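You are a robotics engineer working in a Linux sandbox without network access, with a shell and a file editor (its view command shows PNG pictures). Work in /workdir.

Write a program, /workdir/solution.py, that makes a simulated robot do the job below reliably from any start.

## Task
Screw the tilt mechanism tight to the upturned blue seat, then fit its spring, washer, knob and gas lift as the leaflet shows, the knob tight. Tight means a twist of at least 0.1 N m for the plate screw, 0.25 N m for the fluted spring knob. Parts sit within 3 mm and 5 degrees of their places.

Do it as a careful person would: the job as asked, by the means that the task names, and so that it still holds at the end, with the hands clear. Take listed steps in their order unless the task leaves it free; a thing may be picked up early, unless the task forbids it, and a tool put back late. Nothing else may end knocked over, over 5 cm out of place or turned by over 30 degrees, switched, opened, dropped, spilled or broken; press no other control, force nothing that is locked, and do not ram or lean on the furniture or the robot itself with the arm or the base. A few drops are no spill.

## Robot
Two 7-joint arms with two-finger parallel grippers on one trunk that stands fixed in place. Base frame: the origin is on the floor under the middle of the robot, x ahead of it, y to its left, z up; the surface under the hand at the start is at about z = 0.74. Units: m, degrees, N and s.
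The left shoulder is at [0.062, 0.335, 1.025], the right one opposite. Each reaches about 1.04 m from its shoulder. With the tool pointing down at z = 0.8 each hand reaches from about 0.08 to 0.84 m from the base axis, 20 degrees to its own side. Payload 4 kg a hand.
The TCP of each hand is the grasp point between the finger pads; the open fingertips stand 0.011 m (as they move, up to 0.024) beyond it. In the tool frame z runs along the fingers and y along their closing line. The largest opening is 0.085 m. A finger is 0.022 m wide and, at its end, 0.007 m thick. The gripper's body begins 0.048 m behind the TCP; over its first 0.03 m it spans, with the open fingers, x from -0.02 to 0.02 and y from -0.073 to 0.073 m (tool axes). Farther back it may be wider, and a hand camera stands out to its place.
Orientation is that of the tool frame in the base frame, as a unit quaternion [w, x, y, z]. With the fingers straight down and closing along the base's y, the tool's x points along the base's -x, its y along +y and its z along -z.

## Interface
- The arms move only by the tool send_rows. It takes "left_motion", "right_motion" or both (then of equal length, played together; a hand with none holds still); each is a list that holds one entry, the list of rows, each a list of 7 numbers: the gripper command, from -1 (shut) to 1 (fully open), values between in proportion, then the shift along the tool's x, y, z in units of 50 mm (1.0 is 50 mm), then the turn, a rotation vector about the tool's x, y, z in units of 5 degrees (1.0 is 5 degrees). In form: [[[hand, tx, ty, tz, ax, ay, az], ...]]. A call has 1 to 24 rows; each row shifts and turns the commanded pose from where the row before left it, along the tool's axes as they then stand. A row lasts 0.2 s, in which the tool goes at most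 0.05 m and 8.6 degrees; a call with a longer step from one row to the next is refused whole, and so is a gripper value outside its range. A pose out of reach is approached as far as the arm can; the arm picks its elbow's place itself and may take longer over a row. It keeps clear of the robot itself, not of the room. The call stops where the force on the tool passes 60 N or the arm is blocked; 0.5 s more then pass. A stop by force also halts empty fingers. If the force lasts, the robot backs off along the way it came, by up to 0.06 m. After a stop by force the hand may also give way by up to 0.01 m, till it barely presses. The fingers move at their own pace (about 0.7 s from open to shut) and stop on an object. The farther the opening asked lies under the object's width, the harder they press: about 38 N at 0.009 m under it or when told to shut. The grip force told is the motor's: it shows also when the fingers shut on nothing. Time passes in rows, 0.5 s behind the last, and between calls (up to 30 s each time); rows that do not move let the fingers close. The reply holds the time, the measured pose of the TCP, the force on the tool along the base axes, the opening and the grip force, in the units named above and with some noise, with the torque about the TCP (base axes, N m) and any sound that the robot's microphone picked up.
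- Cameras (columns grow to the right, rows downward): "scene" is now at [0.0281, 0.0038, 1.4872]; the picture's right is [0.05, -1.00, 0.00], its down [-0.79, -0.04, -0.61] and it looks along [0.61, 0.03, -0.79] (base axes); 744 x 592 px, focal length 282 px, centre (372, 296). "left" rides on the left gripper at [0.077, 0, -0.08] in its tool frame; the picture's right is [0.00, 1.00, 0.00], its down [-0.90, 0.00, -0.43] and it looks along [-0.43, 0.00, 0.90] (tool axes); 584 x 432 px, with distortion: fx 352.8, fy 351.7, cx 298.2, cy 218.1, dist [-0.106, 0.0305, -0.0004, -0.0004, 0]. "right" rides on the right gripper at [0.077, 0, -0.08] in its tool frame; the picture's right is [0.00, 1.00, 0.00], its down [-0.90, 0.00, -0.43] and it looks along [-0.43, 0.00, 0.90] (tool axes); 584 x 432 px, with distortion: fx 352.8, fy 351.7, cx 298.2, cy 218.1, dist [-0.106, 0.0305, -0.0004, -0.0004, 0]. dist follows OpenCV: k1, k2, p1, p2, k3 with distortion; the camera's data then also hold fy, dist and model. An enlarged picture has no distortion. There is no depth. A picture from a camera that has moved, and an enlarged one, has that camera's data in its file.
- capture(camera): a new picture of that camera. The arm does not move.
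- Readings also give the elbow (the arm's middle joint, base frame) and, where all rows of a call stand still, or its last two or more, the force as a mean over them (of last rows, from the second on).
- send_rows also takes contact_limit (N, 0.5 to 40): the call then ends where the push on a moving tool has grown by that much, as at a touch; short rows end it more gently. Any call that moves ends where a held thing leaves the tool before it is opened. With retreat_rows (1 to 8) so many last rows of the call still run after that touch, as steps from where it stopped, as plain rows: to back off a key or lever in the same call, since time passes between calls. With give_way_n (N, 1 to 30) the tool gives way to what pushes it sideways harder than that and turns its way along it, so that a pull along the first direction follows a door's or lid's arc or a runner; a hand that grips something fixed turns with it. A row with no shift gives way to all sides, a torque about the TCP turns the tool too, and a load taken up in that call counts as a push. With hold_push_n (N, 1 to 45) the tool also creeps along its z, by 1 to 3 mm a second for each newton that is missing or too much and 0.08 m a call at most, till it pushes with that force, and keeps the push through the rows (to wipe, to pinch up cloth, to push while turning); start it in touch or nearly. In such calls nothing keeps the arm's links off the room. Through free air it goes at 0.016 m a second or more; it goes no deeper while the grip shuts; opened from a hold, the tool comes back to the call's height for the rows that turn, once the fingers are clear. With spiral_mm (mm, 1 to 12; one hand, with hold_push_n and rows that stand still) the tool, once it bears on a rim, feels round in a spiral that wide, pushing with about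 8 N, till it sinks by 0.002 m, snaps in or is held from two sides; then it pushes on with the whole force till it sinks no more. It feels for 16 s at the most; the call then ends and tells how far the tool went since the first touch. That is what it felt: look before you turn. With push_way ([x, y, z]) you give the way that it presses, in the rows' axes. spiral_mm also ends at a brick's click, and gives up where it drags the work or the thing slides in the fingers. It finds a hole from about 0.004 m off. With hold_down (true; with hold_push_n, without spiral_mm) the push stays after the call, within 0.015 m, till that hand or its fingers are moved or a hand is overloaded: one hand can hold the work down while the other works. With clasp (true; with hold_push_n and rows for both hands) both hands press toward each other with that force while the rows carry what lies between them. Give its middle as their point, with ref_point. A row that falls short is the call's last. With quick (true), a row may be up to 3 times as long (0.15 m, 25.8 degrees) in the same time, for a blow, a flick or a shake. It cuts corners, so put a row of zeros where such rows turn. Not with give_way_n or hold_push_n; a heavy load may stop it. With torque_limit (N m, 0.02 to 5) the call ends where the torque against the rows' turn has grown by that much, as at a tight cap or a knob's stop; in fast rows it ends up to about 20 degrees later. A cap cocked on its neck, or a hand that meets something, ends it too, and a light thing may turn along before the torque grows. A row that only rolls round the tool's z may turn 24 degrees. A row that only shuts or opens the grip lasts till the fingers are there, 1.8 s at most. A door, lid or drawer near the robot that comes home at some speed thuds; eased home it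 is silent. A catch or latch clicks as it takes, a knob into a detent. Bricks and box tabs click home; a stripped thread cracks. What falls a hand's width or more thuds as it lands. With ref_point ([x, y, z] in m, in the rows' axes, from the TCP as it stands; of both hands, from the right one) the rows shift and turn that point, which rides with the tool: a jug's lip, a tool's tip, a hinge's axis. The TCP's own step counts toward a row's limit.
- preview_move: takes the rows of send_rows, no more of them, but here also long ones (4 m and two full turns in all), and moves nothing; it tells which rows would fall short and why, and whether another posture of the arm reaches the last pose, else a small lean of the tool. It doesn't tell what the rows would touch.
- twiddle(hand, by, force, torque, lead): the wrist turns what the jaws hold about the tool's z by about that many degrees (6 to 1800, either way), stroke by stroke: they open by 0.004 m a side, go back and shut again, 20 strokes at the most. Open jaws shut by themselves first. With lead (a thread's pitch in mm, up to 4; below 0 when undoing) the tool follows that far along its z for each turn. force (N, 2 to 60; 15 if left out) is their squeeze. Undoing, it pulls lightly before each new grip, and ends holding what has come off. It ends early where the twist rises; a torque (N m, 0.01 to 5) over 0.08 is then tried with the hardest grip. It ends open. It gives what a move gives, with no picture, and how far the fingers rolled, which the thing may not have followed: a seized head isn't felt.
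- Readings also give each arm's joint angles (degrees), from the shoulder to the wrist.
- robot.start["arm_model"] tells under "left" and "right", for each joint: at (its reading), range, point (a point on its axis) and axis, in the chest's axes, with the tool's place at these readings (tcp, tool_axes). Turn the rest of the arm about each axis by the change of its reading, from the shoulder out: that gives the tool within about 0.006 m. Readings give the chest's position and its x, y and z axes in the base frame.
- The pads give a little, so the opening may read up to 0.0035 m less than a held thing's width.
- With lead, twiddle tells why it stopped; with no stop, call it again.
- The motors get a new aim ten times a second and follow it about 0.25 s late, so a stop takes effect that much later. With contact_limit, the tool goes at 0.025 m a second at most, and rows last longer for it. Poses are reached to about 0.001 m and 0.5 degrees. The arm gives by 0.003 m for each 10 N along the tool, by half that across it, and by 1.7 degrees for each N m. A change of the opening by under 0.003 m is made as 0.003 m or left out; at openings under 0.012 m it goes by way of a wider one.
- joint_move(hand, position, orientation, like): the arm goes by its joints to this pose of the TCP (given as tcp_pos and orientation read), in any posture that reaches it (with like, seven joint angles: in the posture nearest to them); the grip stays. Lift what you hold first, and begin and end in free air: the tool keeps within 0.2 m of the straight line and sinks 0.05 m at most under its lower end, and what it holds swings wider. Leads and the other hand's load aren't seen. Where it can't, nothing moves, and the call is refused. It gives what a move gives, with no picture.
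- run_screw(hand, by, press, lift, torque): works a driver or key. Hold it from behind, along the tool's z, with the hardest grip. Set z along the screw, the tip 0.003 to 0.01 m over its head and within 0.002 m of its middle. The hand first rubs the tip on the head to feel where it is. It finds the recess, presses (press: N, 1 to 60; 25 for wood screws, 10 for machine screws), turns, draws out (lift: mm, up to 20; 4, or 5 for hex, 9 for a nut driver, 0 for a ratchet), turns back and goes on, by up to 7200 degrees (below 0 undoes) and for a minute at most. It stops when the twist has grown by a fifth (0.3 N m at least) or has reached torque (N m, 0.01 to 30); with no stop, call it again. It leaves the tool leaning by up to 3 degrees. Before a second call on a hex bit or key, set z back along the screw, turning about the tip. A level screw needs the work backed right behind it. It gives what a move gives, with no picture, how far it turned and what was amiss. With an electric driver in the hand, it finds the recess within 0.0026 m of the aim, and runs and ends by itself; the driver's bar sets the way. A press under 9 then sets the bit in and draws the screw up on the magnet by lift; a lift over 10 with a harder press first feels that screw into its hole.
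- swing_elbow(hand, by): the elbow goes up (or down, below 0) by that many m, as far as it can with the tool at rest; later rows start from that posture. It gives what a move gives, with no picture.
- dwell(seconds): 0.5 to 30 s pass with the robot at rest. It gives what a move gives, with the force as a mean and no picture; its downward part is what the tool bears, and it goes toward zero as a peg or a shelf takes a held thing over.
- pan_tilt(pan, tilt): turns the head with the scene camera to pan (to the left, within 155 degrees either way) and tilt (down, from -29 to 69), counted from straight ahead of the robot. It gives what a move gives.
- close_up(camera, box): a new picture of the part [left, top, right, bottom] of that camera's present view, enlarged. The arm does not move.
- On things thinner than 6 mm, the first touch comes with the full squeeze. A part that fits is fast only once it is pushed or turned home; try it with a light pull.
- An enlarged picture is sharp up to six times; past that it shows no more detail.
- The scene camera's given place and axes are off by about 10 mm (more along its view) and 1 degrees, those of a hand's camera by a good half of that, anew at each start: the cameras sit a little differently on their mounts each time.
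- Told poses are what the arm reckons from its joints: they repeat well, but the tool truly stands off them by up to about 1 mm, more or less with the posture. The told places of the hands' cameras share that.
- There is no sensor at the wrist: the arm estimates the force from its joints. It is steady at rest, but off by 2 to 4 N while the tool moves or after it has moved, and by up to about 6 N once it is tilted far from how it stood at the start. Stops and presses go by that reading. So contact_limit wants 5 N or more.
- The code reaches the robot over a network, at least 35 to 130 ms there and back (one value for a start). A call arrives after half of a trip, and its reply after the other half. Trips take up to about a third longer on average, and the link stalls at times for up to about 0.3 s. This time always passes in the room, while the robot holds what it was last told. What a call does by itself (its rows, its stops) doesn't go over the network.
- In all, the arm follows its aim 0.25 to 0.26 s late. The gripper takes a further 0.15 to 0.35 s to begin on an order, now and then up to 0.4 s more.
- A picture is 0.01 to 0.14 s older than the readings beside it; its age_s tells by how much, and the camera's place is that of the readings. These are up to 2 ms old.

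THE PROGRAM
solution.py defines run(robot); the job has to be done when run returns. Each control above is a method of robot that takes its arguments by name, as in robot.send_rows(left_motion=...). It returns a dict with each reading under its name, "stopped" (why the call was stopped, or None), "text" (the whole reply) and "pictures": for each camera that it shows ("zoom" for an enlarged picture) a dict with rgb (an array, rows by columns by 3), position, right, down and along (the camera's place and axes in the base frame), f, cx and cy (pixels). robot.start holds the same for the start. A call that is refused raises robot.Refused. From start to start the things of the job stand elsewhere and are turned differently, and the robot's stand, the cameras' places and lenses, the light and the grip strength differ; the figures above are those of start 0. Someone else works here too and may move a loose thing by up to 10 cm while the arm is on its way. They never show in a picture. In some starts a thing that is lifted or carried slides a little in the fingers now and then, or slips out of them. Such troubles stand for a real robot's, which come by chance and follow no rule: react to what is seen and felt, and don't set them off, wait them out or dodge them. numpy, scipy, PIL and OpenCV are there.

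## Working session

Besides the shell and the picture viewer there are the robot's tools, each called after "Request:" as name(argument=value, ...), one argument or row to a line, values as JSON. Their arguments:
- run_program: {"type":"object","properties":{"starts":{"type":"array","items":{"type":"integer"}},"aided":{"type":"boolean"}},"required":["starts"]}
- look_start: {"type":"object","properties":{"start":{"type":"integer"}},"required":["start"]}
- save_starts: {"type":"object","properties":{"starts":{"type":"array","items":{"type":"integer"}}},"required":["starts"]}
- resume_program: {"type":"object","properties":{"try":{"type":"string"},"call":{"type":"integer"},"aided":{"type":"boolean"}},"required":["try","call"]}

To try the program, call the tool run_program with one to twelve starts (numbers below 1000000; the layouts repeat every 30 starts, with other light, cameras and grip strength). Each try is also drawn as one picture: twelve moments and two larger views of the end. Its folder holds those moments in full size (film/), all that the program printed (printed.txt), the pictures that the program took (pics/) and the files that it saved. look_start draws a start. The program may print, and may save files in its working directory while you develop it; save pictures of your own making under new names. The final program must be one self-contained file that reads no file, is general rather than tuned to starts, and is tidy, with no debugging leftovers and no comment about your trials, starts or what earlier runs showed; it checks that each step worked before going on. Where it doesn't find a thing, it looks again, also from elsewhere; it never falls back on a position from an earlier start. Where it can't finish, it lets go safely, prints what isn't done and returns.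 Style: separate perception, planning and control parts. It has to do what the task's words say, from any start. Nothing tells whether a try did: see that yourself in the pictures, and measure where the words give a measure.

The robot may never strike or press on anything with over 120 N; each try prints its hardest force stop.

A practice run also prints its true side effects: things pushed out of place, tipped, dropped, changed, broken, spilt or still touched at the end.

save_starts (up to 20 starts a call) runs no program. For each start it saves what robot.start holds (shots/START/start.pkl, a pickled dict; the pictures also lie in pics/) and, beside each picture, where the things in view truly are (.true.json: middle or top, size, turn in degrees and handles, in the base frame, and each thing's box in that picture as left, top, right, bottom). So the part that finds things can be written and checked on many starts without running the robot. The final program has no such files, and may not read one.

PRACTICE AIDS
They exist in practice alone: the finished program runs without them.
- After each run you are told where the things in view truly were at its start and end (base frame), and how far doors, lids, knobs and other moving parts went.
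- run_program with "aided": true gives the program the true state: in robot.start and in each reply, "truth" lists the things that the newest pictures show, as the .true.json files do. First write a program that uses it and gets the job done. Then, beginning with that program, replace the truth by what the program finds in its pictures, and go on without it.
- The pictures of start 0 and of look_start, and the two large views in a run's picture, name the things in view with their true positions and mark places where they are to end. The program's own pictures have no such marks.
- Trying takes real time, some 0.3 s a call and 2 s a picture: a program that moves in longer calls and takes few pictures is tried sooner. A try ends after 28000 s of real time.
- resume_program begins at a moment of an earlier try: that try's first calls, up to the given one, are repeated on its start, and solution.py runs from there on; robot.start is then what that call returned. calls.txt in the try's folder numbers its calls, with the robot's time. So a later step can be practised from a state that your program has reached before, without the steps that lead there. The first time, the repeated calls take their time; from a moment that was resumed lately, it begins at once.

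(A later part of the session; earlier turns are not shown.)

```bash
cd /workdir && ls -la . src dev && cat build.sh && cat src/a_common.py src/b1_view.py
```

```text
.:
total 76
drwxr-xr-x  9 agent agent  4096 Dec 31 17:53 .
drwxr-xr-x 22 root  root   4096 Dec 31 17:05 ..
drwxr-xr-x  2 agent agent  4096 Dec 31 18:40 __pycache__
-rwxr-xr-x  1 agent agent   153 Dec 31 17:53 build.sh
drwxr-xr-x  2 agent agent  4096 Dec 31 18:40 dev
drwxr-xr-x  2 agent agent  4096 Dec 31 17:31 pics
drwxr-xr-x 25 agent agent  4096 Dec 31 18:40 runs
drwxr-xr-x 32 agent agent  4096 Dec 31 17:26 shots
-rw-r--r--  1 agent agent 32529 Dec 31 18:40 solution.py
drwxr-xr-x  2 agent agent  4096 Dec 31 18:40 src
drwxr-xr-x  3 agent agent  4096 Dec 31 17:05 start0
-rw-r--r--  1 agent agent  1230 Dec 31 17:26 tab.py

dev:
total 42068
drwxr-xr-x 2 agent agent     4096 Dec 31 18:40 .
drwxr-xr-x 9 agent agent     4096 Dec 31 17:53 ..
-rw-r--r-- 1 agent agent     2610 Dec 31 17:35 ba.py
-rw-r--r-- 1 agent agent     3532 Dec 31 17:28 base.py
-rw-r--r-- 1 agent agent      871 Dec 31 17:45 cal.pkl
-rw-r--r-- 1 agent agent     2410 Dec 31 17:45 cal.py
-rw-r--r-- 1 agent agent      467 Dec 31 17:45 cal2.py
-rw-r--r-- 1 agent agent      460 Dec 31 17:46 cal3.py
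-rw-r--r-- 1 agent agent     2351 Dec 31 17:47 cal4.py
-rw-r--r-- 1 agent agent     2145 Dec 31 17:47 cal5.py
-rw-r--r-- 1 agent agent     3910 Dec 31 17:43 ctl0.py
-rw-r--r-- 1 agent agent     1173 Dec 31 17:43 e1.py
-rw-r--r-- 1 agent agent      902 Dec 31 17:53 e2.py
-rw-r--r-- 1 agent agent     1925 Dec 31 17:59 e3.py
-rw-r--r-- 1 agent agent     1517 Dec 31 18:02 e4.py
-rw-r--r-- 1 agent agent     1355 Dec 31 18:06 e5.py
-rw-r--r-- 1 agent agent     2013 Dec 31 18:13 e6.py
-rw-r--r-- 1 agent agent     1741 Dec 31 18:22 e7.py
-rw-r--r-- 1 agent agent      752 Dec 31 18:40 e8.py
-rw-r--r-- 1 agent agent     1619 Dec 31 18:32 env.py
-rw-r--r-- 1 agent agent     1035 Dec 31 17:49 g1.py
-rw-r--r-- 1 agent agent     2306 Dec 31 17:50 g2.py
-rw-r--r-- 1 agent agent     1664 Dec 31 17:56 g3.py
-rw-r--r-- 1 agent agent     1507 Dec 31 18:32 g4.py
-rw-r--r-- 1 agent agent     2285 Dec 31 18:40 g5.py
-rw-r--r-- 1 agent agent     2461 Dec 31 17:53 hook.py
-rw-r--r-- 1 agent agent     1605 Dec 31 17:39 k2.py
-rw-r--r-- 1 agent agent      707 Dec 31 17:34 kin.py
-rw-r--r-- 1 agent agent     1471 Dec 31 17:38 m1.py
-rwxr-xr-x 1 agent agent      250 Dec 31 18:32 o.sh
-rw-r--r-- 1 agent agent     2284 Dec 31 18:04 s22.py
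-rw-r--r-- 1 agent agent      691 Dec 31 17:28 sheet.py
-rw-r--r-- 1 agent agent 42944531 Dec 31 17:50 views010.pkl

src:
total 48
drwxr-xr-x 2 agent agent 4096 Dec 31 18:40 .
drwxr-xr-x 9 agent agent 4096 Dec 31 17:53 ..
-rw-r--r-- 1 agent agent 3356 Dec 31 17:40 a_common.py
-rw-r--r-- 1 agent agent 8369 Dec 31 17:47 b1_view.py
-rw-r--r-- 1 agent agent 2227 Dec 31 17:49 b2_calibrate.py
-rw-r--r-- 1 agent agent 2540 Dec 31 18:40 b3_models.py
-rw-r--r-- 1 agent agent 4125 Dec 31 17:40 c_kin.py
-rw-r--r-- 1 agent agent 6415 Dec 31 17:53 d_control.py
#!/bin/bash
# usage: build.sh [extra files...]
cd /workdir; cat src/[a-z]*.py "$@" > solution.py; python3 -m py_compile solution.py && wc -l solution.py
"""Assembles the tilt mechanism, its screws, spring, washer, knob and gas lift on a seat."""
import itertools

import cv2
import numpy as np
from scipy import ndimage
from scipy.optimize import least_squares
from scipy.spatial.transform import Rotation

# ======================================================================================
# Geometry
# ======================================================================================

MM = 0.001
X, Y, UP = np.eye(3)


class Failure(Exception):
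    """A step of the job did not work."""


def unit(v):
    v = np.asarray(v, float)
    return v / np.linalg.norm(v, axis=-1, keepdims=True)


def norm(v):
    return np.linalg.norm(v, axis=-1)


def turn(axis, degrees):
    return Rotation.from_rotvec(unit(axis) * np.radians(degrees)).as_matrix()


def rotvec(matrix):
    return Rotation.from_matrix(matrix).as_rotvec()


def spin(vector):
    return Rotation.from_rotvec(vector).as_matrix()


def heading(degrees):
    return np.array([np.cos(np.radians(degrees)), np.sin(np.radians(degrees)), 0.0])


def bearing(v):
    return float(np.degrees(np.arctan2(v[1], v[0])))


def angle(a, b):
    return float(np.degrees(np.arccos(np.clip(unit(a) @ unit(b), -1, 1))))


def wrap(degrees, period=360.0):
    return (degrees + period / 2) % period - period / 2


def swing(a, b):
    """The smallest rotation that takes direction a to direction b."""
    axis = np.cross(unit(a), unit(b))
    if norm(axis) < 1e-9:
        return np.eye(3) if np.dot(a, b) > 0 else turn(across(a)[0], 180)
    return turn(axis, angle(a, b))


def across(axis):
    """Two unit vectors square to the axis and to each other."""
    axis = unit(axis)
    u = unit(np.cross(axis, X if abs(axis[0]) < 0.8 else Y))
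    return u, np.cross(axis, u)


def level(point, z):
    return np.array([point[0], point[1], z])


def tool_axes(yaw, pitch):
    """Fingers down, then swung by pitch toward the heading yaw; the camera trails them."""
    return turn(UP, yaw) @ np.diag([-1.0, 1.0, -1.0]) @ turn(Y, -pitch)


class Pose:
    """A rigid placement: position p and axes R (as columns)."""

    def __init__(self, p=(0, 0, 0), R=None):
        self.p = np.array(p, float)
        self.R = np.eye(3) if R is None else np.array(R, float)

    def __matmul__(self, other):
        return Pose(self.p + self.R @ other.p, self.R @ other.R)

    def __call__(self, points):
        return np.asarray(points, float) @ self.R.T + self.p

    def inverse(self):
        return Pose(-self.R.T @ self.p, self.R.T)

    def shifted(self, offset):
        return Pose(self.p + offset, self.R)

    def turned(self, rotation, about):
        return Pose(about + rotation @ (self.p - about), rotation @ self.R)

    def nudged(self, six):
        """This pose after a small shift and turn, both in its own axes."""
        return self @ Pose(six[:3], spin(six[3:6]))

    def gap(self, other):
        """Distance (m) and angle (degrees) to another pose."""
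        return norm(other.p - self.p), np.degrees(norm(rotvec(self.R.T @ other.R)))

    def toward(self, other, share):
        return Pose(self.p + share * (other.p - self.p),
                    self.R @ spin(share * rotvec(self.R.T @ other.R)))

    @property
    def axis(self):
        return self.R[:, 2]

    @property
    def yaw(self):
        return bearing(self.R[:, 0])


# ======================================================================================
# Perception
# ======================================================================================

MOUNT = Pose([0.077, 0.0, -0.079], spin(rotvec([[0, -0.903, -0.43], [1, 0, 0], [0, -0.43, 0.903]])))


def camera_pose(picture):
    axes = np.column_stack([picture["right"], picture["down"], picture["along"]])
    return Pose(picture["position"], spin(rotvec(axes)))


def sample(image, uv):
    """Bilinear values of an image at pixel places of any shape."""
    flat = np.asarray(uv, np.float32).reshape(-1, 2)
    padded = np.concatenate([flat, np.zeros((-len(flat) % 1024, 2), np.float32)])
    values = cv2.remap(image, padded.reshape(-1, 1024, 2), None, cv2.INTER_LINEAR,
                       borderMode=cv2.BORDER_REPLICATE)
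    return values.reshape(len(padded), -1)[:len(flat)].reshape(uv.shape[:-1] + image.shape[2:])


class View:
    """An undistorted picture together with the pose of its camera."""

    def __init__(self, picture, pose):
        self.rgb = np.asarray(picture["rgb"], np.float32)
        self.pose = pose
        self.f = picture["f"]
        self.centre = np.array([picture["cx"], picture["cy"]]) - 0.5
        self.size = np.array(self.rgb.shape[1::-1])
        self.tone = np.log(self.rgb + 12.0)
        self._slopes = {}

    @property
    def eye(self):
        return self.pose.p

    def project(self, points):
        local = (np.asarray(points) - self.pose.p) @ self.pose.R
        return self.centre + self.f * local[..., :2] / np.maximum(local[..., 2:], 1e-3)

    def ray(self, uv):
        xy = (np.asarray(uv, float) - self.centre) / self.f
        return unit(np.concatenate([xy, np.ones_like(xy[..., :1])], -1) @ self.pose.R.T)

    def at_height(self, uv, z):
        ray = self.ray(uv)
        return self.eye + ray * (z - self.eye[2]) / ray[..., 2:]

    def inside(self, uv, border=2):
        return np.all((uv >= border) & (uv < self.size - 1 - border), -1)

    def pixels(self, length, point):
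        """How many pixels a length spans at the point."""
        return self.f * length / max((np.asarray(point) - self.eye) @ self.pose.axis, 0.02)

    def slopes(self, blur):
        """The change of log colour across a step of that blur: rows, columns, colour by way."""
        blur = max(0.7, round(blur * 2) / 2)
        if blur not in self._slopes:
            soft = cv2.GaussianBlur(self.tone, (0, 0), blur)
            self._slopes[blur] = [cv2.Sobel(soft, cv2.CV_32F, dx, 1 - dx) * (blur * 2.5 / 8)
                                  for dx in (1, 0)]
        return self._slopes[blur]

    def contrast(self, uv, normal, signed, blur):
        """The step in log colour along the normals; signed ones count only dark to light."""
        gx, gy = self.slopes(blur)
        step = sample(gx, uv) * normal[..., :1] + sample(gy, uv) * normal[..., 1:]
        free = np.sqrt((step ** 2).mean(-1))
        return np.where(signed, np.maximum(step.mean(-1), 0), free) * self.inside(uv)

    def from_above(self, centre, half, pitch):
        """The picture laid on the level plane through centre, with each cell's place."""
        ticks = np.arange(-half, half + pitch / 2, pitch)
        places = centre + ticks[:, None, None] * X + ticks[None, :, None] * Y
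        uv = self.project(places)
        blur = 0.4 * self.pixels(pitch, centre)
        source = cv2.GaussianBlur(self.rgb, (0, 0), blur) if blur > 0.6 else self.rgb
        return sample(source, uv), places, self.inside(uv)


# An outline is an array with a row for each sample of a model's edges: its place, the edge's
# direction, and the way toward the lighter side (zeros where either side may be lighter).

def edges(points, tangents, lighter=(0, 0, 0)):
    return np.hstack(np.broadcast_arrays(points, tangents, np.asarray(lighter, float)))


def line(a, b, count, lighter=(0, 0, 0)):
    a, b = np.array(a, float), np.array(b, float)
    return edges(a + ((np.arange(count) + 0.5) / count)[:, None] * (b - a), unit(b - a), lighter)


def ring(centre, radius, count, outward=0, start=0.0, span=360.0):
    """A circle about the z axis; outward is 1 where it is lighter outside, -1 inside."""
    a = np.radians(start + span * (np.arange(count) + 0.5) / count)
    radial = np.column_stack([np.cos(a), np.sin(a), 0 * a])
    return edges(np.asarray(centre) + radius * radial, np.cross(UP, radial), outward * radial)


def flanks(centre, radius, low, high, eye, count, outward=0):
    """The two contour lines of a cylinder about the z axis, as seen from the eye."""
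    offset = (eye - centre) * [1, 1, 0]
    half = np.degrees(np.arccos(min(radius / max(norm(offset), 1e-6), 1.0)))
    sides = [heading(bearing(offset) + s * half) for s in (1, -1)]
    return np.vstack([line(level(centre + radius * side, low), level(centre + radius * side, high),
                           count, outward * side) for side in sides])


def placed(outline, pose):
    return np.hstack([pose(outline[:, :3]), outline[:, 3:6] @ pose.R.T, outline[:, 6:] @ pose.R.T])


def trace(view, outline):
    """An outline in the picture: places, normals toward the lighter side, and which are signed."""
    points = outline[..., :3]
    uv = view.project(points)
    tangent = view.project(points + 1e-4 * outline[..., 3:6]) - uv
    normal = tangent[..., ::-1] * [1, -1] / np.maximum(norm(tangent), 1e-9)[..., None]
    side = ((view.project(points + 1e-4 * outline[..., 6:]) - uv) * normal).sum(-1)
    return uv, normal * np.where(side < 0, -1, 1)[..., None], outline[..., 6:].any(-1)


def support(view, outline, blur, full=0.25):
    """From 0 to 1, how well the picture's edges bear out outlines (any leading shape)."""
    return np.tanh(view.contrast(*trace(view, outline), blur) / full).mean(-1)


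def nearest_edges(view, outline, reach, full=0.25):
    """For each sample the clearest edge within reach (pixels): place, normal and weight."""
    uv, normal, signed = trace(view, outline)
    steps = np.linspace(-reach, reach, 2 * int(min(max(reach * 1.5, 4), 12)) + 1)
    places = uv[:, None] + steps[:, None] * normal[:, None]
    profile = view.contrast(places, normal[:, None], signed[:, None], reach / 5)
    peaks = (profile[:, 1:-1] >= profile[:, :-2]) & (profile[:, 1:-1] > profile[:, 2:])
    merit = peaks * np.sqrt(profile[:, 1:-1]) * np.exp(-0.5 * (steps[1:-1] / reach) ** 2)
    best = merit.argmax(1) + 1
    a, b, c = (profile[np.arange(len(uv)), best + k] for k in (-1, 0, 1))
    fine = np.clip(0.5 * (a - c) / np.minimum(a - 2 * b + c, -1e-9), -0.5, 0.5)
    offset = steps[best] + fine * (steps[1] - steps[0])
    weight = np.tanh(b / full) * (merit.max(1) > 0)
    return uv + offset[:, None] * normal, normal, weight


def fit_outline(views, model, x, spread, reaches, full=0.25):
    """Moves the parameters x until model(x, view) lies on the pictures' edges.

    spread is how far each parameter may plausibly be off, reaches the search widths in metres.
    Returns the parameters and the share of the samples in view that ended on an edge.
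    """
    guess, x, spread = np.array(x, float), np.array(x, float), np.array(spread, float)
    for reach in reaches:
        found = []
        for view in views:
            outline = model(x, view)
            width = max(view.pixels(reach, outline[:, :3].mean(0)), 2.0)
            found.append((view, width, *nearest_edges(view, outline, width, full)))

        def misses(x):
            return [((view.project(model(x, view)[:, :3]) - uv) * normal).sum(1) / (0.25 * width)
                    for view, width, uv, normal, _ in found]

        weights = np.concatenate([item[4] for item in found])
        for _ in range(3):
            miss = np.concatenate(misses(x))
            slope = np.column_stack([(np.concatenate(misses(x + 1e-3 * step)) - miss) / 1e-3
                                     for step in np.diag(spread)])
            w = weights / (1 + miss ** 2)
            x = x - spread * np.linalg.solve(slope.T * w @ slope + np.eye(len(x)),
                                             slope.T @ (w * miss) + (x - guess) / spread)
    seen = np.concatenate([view.inside(view.project(model(x, view)[:, :3])) for view in views])
    hit = (np.abs(np.concatenate(misses(x))) < 1.5) & (weights > 0.2)
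    return x, float((hit & seen).sum() / max(seen.sum(), 0.4 * len(seen)))
```

```bash
cd /workdir && cat src/b2_calibrate.py src/b3_models.py src/c_kin.py src/d_control.py
```

```text
# ---- Where a hand's camera sits, from pictures of the finger pads ----

PAD_LENGTH = 0.0375
PAD_PICTURES = [(0.085, [64, 240, 236, 380]), (0.085, [358, 240, 530, 380]),
                (0.042, [166, 235, 430, 430]), (0.012, [196, 235, 400, 386])]


def pad_rear(opening):
    """Where the pads begin along the tool's z; they swing forward as the jaws shut."""
    return np.interp(opening, [0.0, 0.012, 0.027, 0.042, 0.057, 0.072, 0.085],
                     [-0.0130, -0.0131, -0.0138, -0.0152, -0.0176, -0.0215, -0.0265])


def pad_outline(opening):
    rear = pad_rear(opening)
    parts = []
    for side in (1, -1):
        face, inner, outer = (side * (opening / 2 + d) for d in (0.0, 1.54 * MM, 6.58 * MM))
        trimmed = outer - side * 0.5 * MM
        tip, end = rear + 35.19 * MM, rear + PAD_LENGTH
        parts += [line([0.011, inner, rear + MM], [0.011, inner, rear + 0.031], 12, side * Y),
                  line([0.011, outer, rear + MM], [0.011, outer, rear + 0.022], 10, -side * Y),
                  line([0.011, inner + side * 0.5 * MM, rear], [0.011, trimmed, rear], 8, UP),
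                  line([0.0102, inner, tip], [0.0102, trimmed, tip], 8),
                  line([-0.011, face, rear + 0.008], [-0.011, face, rear + 0.030], 8),
                  line([-0.006, face, end], [0.006, face, end], 5)]
    return np.vstack(parts)


def find_mount(pictures, openings):
    """The camera's pose in the tool frame, and how well the pads bear it out."""
    views = [View(picture, MOUNT) for picture in pictures]
    outlines = {view: pad_outline(opening) for view, opening in zip(views, openings)}
    shifts = np.array(list(itertools.product(np.arange(-15, 15.1, 1.5) * MM, repeat=3)))
    merit = 0
    for view in views:
        moved = np.tile(outlines[view][::2], (len(shifts), 1, 1))
        moved[..., :3] -= shifts[:, None]
        merit = merit + support(view, moved, view.pixels(0.6 * MM, np.zeros(3)))
    x, share = fit_outline(
        views, lambda x, view: placed(outlines[view], MOUNT @ MOUNT.nudged(x).inverse()),
        np.r_[MOUNT.R.T @ shifts[np.argmax(merit)], 0, 0, 0], [0.005] * 3 + [0.01] * 3,
        np.array([2, 1.2, 0.6, 0.4, 0.3]) * MM)
    return MOUNT.nudged(x), share


# ---- The parts' shapes. Each outline function takes the eye's place in the part's frame. ----

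SEAT_HEIGHT, BOARD_HEIGHT, PLATE = 0.055, 0.009, 0.003
HOLES = np.array([[50, 87.5, 0], [-50, 87.5, 0], [-72, -87.5, 0], [72, -87.5, 0]]) * MM
PLATE_HALF = np.array([[61.5, 101.7], [63.5, 72.5], [39.5, 42.2], [39.5, -32.5],
                       [84.6, -72.2], [84.6, -101.7]]) * MM
SOCKET, SOCKET_RADIUS, SOCKET_BORE = np.array([0, 35, 56]) * MM, 0.0195, 0.0165
STUD_TOP, STUD_RADIUS = np.array([0, -52.5, 98]) * MM, 0.004
HOUSING_TOP = 0.028


def polygon(corners, eye, height, step=0.005, outward=0):
    """The silhouette of a flat slab whose corners are listed clockwise from above."""
    parts = []
    for a, b in zip(corners, np.roll(corners, -1, 0)):
        normal = unit([a[1] - b[1], b[0] - a[0], 0])
        z = 0 if normal @ (eye - level(a, 0)) > 0 else height
        parts.append(line(level(a, z), level(b, z), int(norm(b - a) / step) + 1, outward * normal))
    return np.vstack(parts)


def hole_outline(eye, centre=np.zeros(3), count=10):
    """What is seen of a hole in the plate: the near half of its top, the far half of its foot."""
    near = bearing(eye - centre)
    return np.vstack([ring(centre + PLATE * UP, 0.004, count, 0, near - 80, 160),
                      ring(centre, 0.004, count, 0, near + 100, 160)])


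def stud_outline(eye):
    return np.vstack([flanks(STUD_TOP, STUD_RADIUS, 0.048, STUD_TOP[2] - 0.002, eye, 10),
                      ring(STUD_TOP, STUD_RADIUS - MM, 8, 0, bearing(eye - STUD_TOP) + 100, 160)])


def mechanism_outline(eye):
    corners = np.vstack([PLATE_HALF, PLATE_HALF[::-1] * [-1, 1]])
    return np.vstack([polygon(corners, eye, PLATE), stud_outline(eye)]
                     + [hole_outline(eye, hole) for hole in HOLES])


def bore_outline(centre=np.zeros(3), count=24):
    return ring(centre - 0.65 * MM * UP, 0.0034, count, 1)


def inserts_outline(eye):
    return np.vstack([part for hole in HOLES for part in (ring(hole, 0.0068, 24), bore_outline(hole))])


def fit_pose(views, outline, pose, spread, reaches, full=0.25):
    """Refines a part's pose; spread is in mm and degrees about its own axes, reaches in mm."""
    local = {view: outline(pose.inverse()(view.eye)) for view in views}
    spread = np.maximum(spread, 1e-3) * np.repeat([MM, np.radians(1)], 3)
    x, share = fit_outline(views, lambda x, view: placed(local[view], pose.nudged(x)),
                           np.zeros(6), spread, np.array(reaches) * MM, full)
    return pose.nudged(x), share

# ======================================================================================
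# Planning
# ======================================================================================

class Kinematics:
    """The joint model of one arm; every method works on a batch of postures (radians)."""

    def __init__(self, model, chest):
        self.points = chest(model["point"])
        self.axes = unit(np.array(model["axis"]) @ chest.R.T)
        self.home = np.radians(model["at"])
        self.low, self.high = np.radians(model["range"]).T
        self.tool = chest @ Pose(model["tcp"], spin(rotvec(np.array(model["tool_axes"]).T)))
        self.shoulder = self.points[1]
        self.skew = np.cross(np.eye(3)[None], self.axes[:, None])

    def forward(self, q):
        """Tool positions, tool axes, Jacobians and joint positions."""
        R = np.tile(np.eye(3), (len(q), 1, 1))
        t = np.zeros((len(q), 3))
        joints, axes = [], []
        for point, axis, K, a in zip(self.points, self.axes, self.skew, (q - self.home).T):
            joints.append(R @ point + t)
            axes.append(R @ axis)
            a = a[:, None, None]
            R = R @ (np.eye(3) + np.sin(a) * K + (1 - np.cos(a)) * (K @ K))
            t = joints[-1] - R @ point
        p = R @ self.tool.p + t
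        joints, axes = np.stack(joints, 1), np.stack(axes, 1)
        jacobian = np.concatenate([np.cross(axes, p[:, None] - joints), axes], 2)
        return p, R @ self.tool.R, jacobian.transpose(0, 2, 1), joints

    def step(self, q, p, R, damping=1e-4):
        """One least-motion step toward the poses; also the error that stood before it."""
        now_p, now_R, J, _ = self.forward(q)
        error = np.concatenate([p - now_p, rotvec(R @ now_R.transpose(0, 2, 1))], 1)
        Jt = J.transpose(0, 2, 1)
        dq = (Jt @ np.linalg.solve(J @ Jt + damping * np.eye(6), error[..., None]))[..., 0]
        dq /= np.maximum(1.0, np.abs(dq).max(1) / 0.5)[:, None]
        return q + dq, norm(error)

    def postures(self, pose, count=48):
        """Postures within the joints' ranges that put the tool at the pose."""
        rng = np.random.default_rng(0)
        q = rng.uniform(self.low, self.high, (count, 7))
        q[:, 0] *= 0.5
        q[:, 1] = rng.uniform(0.0, 1.1, count)
        q[:, 2] *= 0.45
        for _ in range(30):
            q, error = self.step(q, pose.p, pose.R[None], 1e-3)
            q = wrap(q, 2 * np.pi)
            q[:, 3] = np.clip(q[:, 3], self.low[3], self.high[3] + 0.1)
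        return q[(error < 2e-3) & (self.margin(q) > 0)]

    def margin(self, q):
        """Degrees left to the nearest end of a joint's range, a straight elbow being one."""
        room = np.degrees(np.minimum(q - self.low, self.high - q))
        room[:, 3] = np.minimum(room[:, 3], (np.degrees(q[:, 3]) - 6) / 1.5)
        return room.min(1)

    def comfort(self, q):
        """The margin, lessened where the elbow hangs low or swings in toward the trunk."""
        elbow = self.forward(q)[3][:, 3] - self.shoulder
        inward = -elbow[:, 1] * np.sign(self.shoulder[1])
        trunk = np.hypot(np.maximum(0.335 - inward, 0), np.maximum(elbow[:, 0], 0))
        return np.minimum.reduce([self.margin(q), (elbow[:, 2] - 0.08) * 150,
                                  (trunk - 0.17) * 200, (elbow[:, 0] + 0.2) * 150])

    def follow(self, q, poses):
        """Postures after straight moves through the poses, and the least comfort on the way."""
        least = self.comfort(q)
        for a, b in zip(poses, poses[1:]):
            distance, degrees = a.gap(b)
            count = int(max(distance / 0.03, degrees / 6)) + 1
            for share in np.arange(1, count + 1) / count:
                pose = a.toward(b, share)
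                before = q
                for _ in range(3):
                    q, error = self.step(q, pose.p, pose.R[None])
                whirl = np.degrees(np.abs(q - before).max(1))
                least = np.minimum.reduce([least, self.comfort(q), 50 - whirl,
                                           np.where(error < 2e-3, 90, -90)])
        return q, least



# ======================================================================================
# Control
# ======================================================================================

WIDEST = 0.085
ROW_SHIFT, ROW_TURN, MOST_ROWS = 0.05, 5.0, 24
HAND_PICTURE = dict(f=352.0, centre=np.array([298.0, 218.0]), size=np.array([584, 432]))


class Link:
    """The robot together with its newest readings."""

    def __init__(self, robot):
        self.robot = robot
        self.readings = robot.start

    def call(self, control, **arguments):
        try:
            reply = getattr(self.robot, control)(**arguments)
        except self.robot.Refused as refusal:
            raise Failure(f"{control} was refused: {refusal}") from refusal
        if "left_tcp_pos" in reply:
            self.readings = reply
        return reply

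    def close_up(self, camera, box):
        return self.call("close_up", camera=camera, box=[int(v) for v in box])["pictures"]["zoom"]


class Arm:
    """One arm with its jaws and its camera."""

    def __init__(self, link, side, model):
        self.link, self.side = link, side
        chest = Pose(link.readings["chest position"], np.array(link.readings["chest axes"]).T)
        self.kinematics = Kinematics(model, chest)
        self.asked = self.opening
        self.mount = MOUNT

    def read(self, name):
        return np.array(self.link.readings[f"{self.side}_{name}"], float)

    @property
    def pose(self):
        axes = Rotation.from_quat(np.roll(self.read("orientation"), -1)).as_matrix()
        return Pose(self.read("tcp_pos"), axes)

    @property
    def posture(self):
        return np.radians(self.read("joint angles"))[None]

    @property
    def opening(self):
        return float(self.read("opening"))

    @property
    def force(self):
        return self.read("contact_force")

    # ---- Moving ----

    def row(self, step=Pose()):
        jaws = float(np.clip(2 * self.asked / WIDEST - 1, -1, 1))
        return [jaws, *(step.p / ROW_SHIFT).tolist(),
                *(np.degrees(rotvec(step.R)) / ROW_TURN).tolist()]

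    def rows(self, poses, pace):
        """Rows along straight lines through the poses, at a share of the top speed."""
        rows, start = [], self.pose
        for goal in poses:
            distance, degrees = start.gap(goal)
            count = int(max(distance / 0.048, degrees / 8.2) / pace) + 1
            marks = [start.toward(goal, k / count) for k in range(count + 1)]
            rows += [self.row(a.inverse() @ b) for a, b in zip(marks, marks[1:])]
            start = goal
        return rows

    def send(self, rows, **options):
        for first in range(0, len(rows), MOST_ROWS):
            motion = {f"{self.side}_motion": [rows[first:first + MOST_ROWS]]}
            reply = self.link.call("send_rows", **motion, **options)
            if reply["stopped"]:
                break
        return reply

    def move(self, *poses, pace=0.8, within=2 * MM, **options):
        """Goes through the poses and ends at rest on the last."""
        for _ in range(3):
            stop = self.send(self.rows(poses, pace) + [self.row()], **options)["stopped"]
            if stop:
                raise Failure(f"the {self.side} arm was stopped: {stop}")
            poses = poses[-1:]
            distance, degrees = self.pose.gap(poses[0])
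            if distance < within and degrees < max(0.5, within / MM):
                return
            if distance > 0.03 or degrees > 10:
                break
        if distance > max(within, 2 * MM) or degrees > 2:
            raise Failure(f"the {self.side} arm fell short by {distance / MM:.0f} mm")

    def shift(self, offset, **options):
        self.move(self.pose.shifted(offset), **options)

    def feel(self, offset, limit=6.0, speed=0.01):
        """Creeps by the offset; tells whether a touch ended it."""
        rows = self.rows([self.pose.shifted(offset)], speed * 0.2 / 0.048)
        return bool(self.send(rows, contact_limit=limit)["stopped"])

    def press(self, force, seconds, way=-UP, **options):
        """Pushes with that force along a way given in base axes."""
        return self.send([self.row()] * max(1, round(seconds / 0.2)), hold_push_n=force,
                         push_way=(self.pose.R.T @ way).tolist(), **options)

    def jaws(self, opening):
        self.asked = float(np.clip(opening, 0.0, WIDEST))
        self.send([self.row()])
        return self.opening

    def swing_to(self, pose, posture):
        quaternion = np.roll(Rotation.from_matrix(pose.R).as_quat(), 1)
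        reply = self.link.call("joint_move", hand=self.side, position=pose.p.tolist(),
                               orientation=quaternion.tolist(), like=np.degrees(posture).tolist())
        if reply["stopped"]:
            raise Failure(f"the {self.side} arm was stopped: {reply['stopped']}")

    # ---- Looking ----

    def calibrate(self):
        """Finds where the camera sits from pictures of the pads at known openings."""
        pictures, openings = [], []
        for opening, box in PAD_PICTURES:
            if abs(opening - self.opening) > 2 * MM:
                self.jaws(opening)
            pictures.append(self.link.close_up(self.side, box))
            openings.append(self.opening)
        mount, share = find_mount(pictures, openings)
        if share > 0.7:
            self.mount = mount
        return share > 0.7

    def look(self, point=None, half=0.05):
        """A view of the surroundings of the point, or all that the camera sees."""
        size = HAND_PICTURE["size"]
        middle, reach = size / 2, size / 2
        if point is not None:
            local = (self.pose @ self.mount).inverse()(point)
            scale = HAND_PICTURE["f"] / max(local[2], 0.03)
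            reach = size / 2 * np.clip(2 * scale * half / size[1], 1 / 6, 1)
            middle = np.clip(HAND_PICTURE["centre"] + scale * local[:2], reach, size - reach)
        picture = self.link.close_up(self.side, np.r_[middle - reach, middle + reach].round())
        tool = Pose(self.pose.p, camera_pose(picture).R @ MOUNT.R.T)
        return View(picture, tool @ self.mount)

    def facing(self, point, distance, yaw, pitch=0.0):
        """The tool pose from which the camera has the point in the middle of its picture."""
        axes = tool_axes(yaw, pitch)
        return Pose(point - axes @ self.mount(UP * distance), axes)
```

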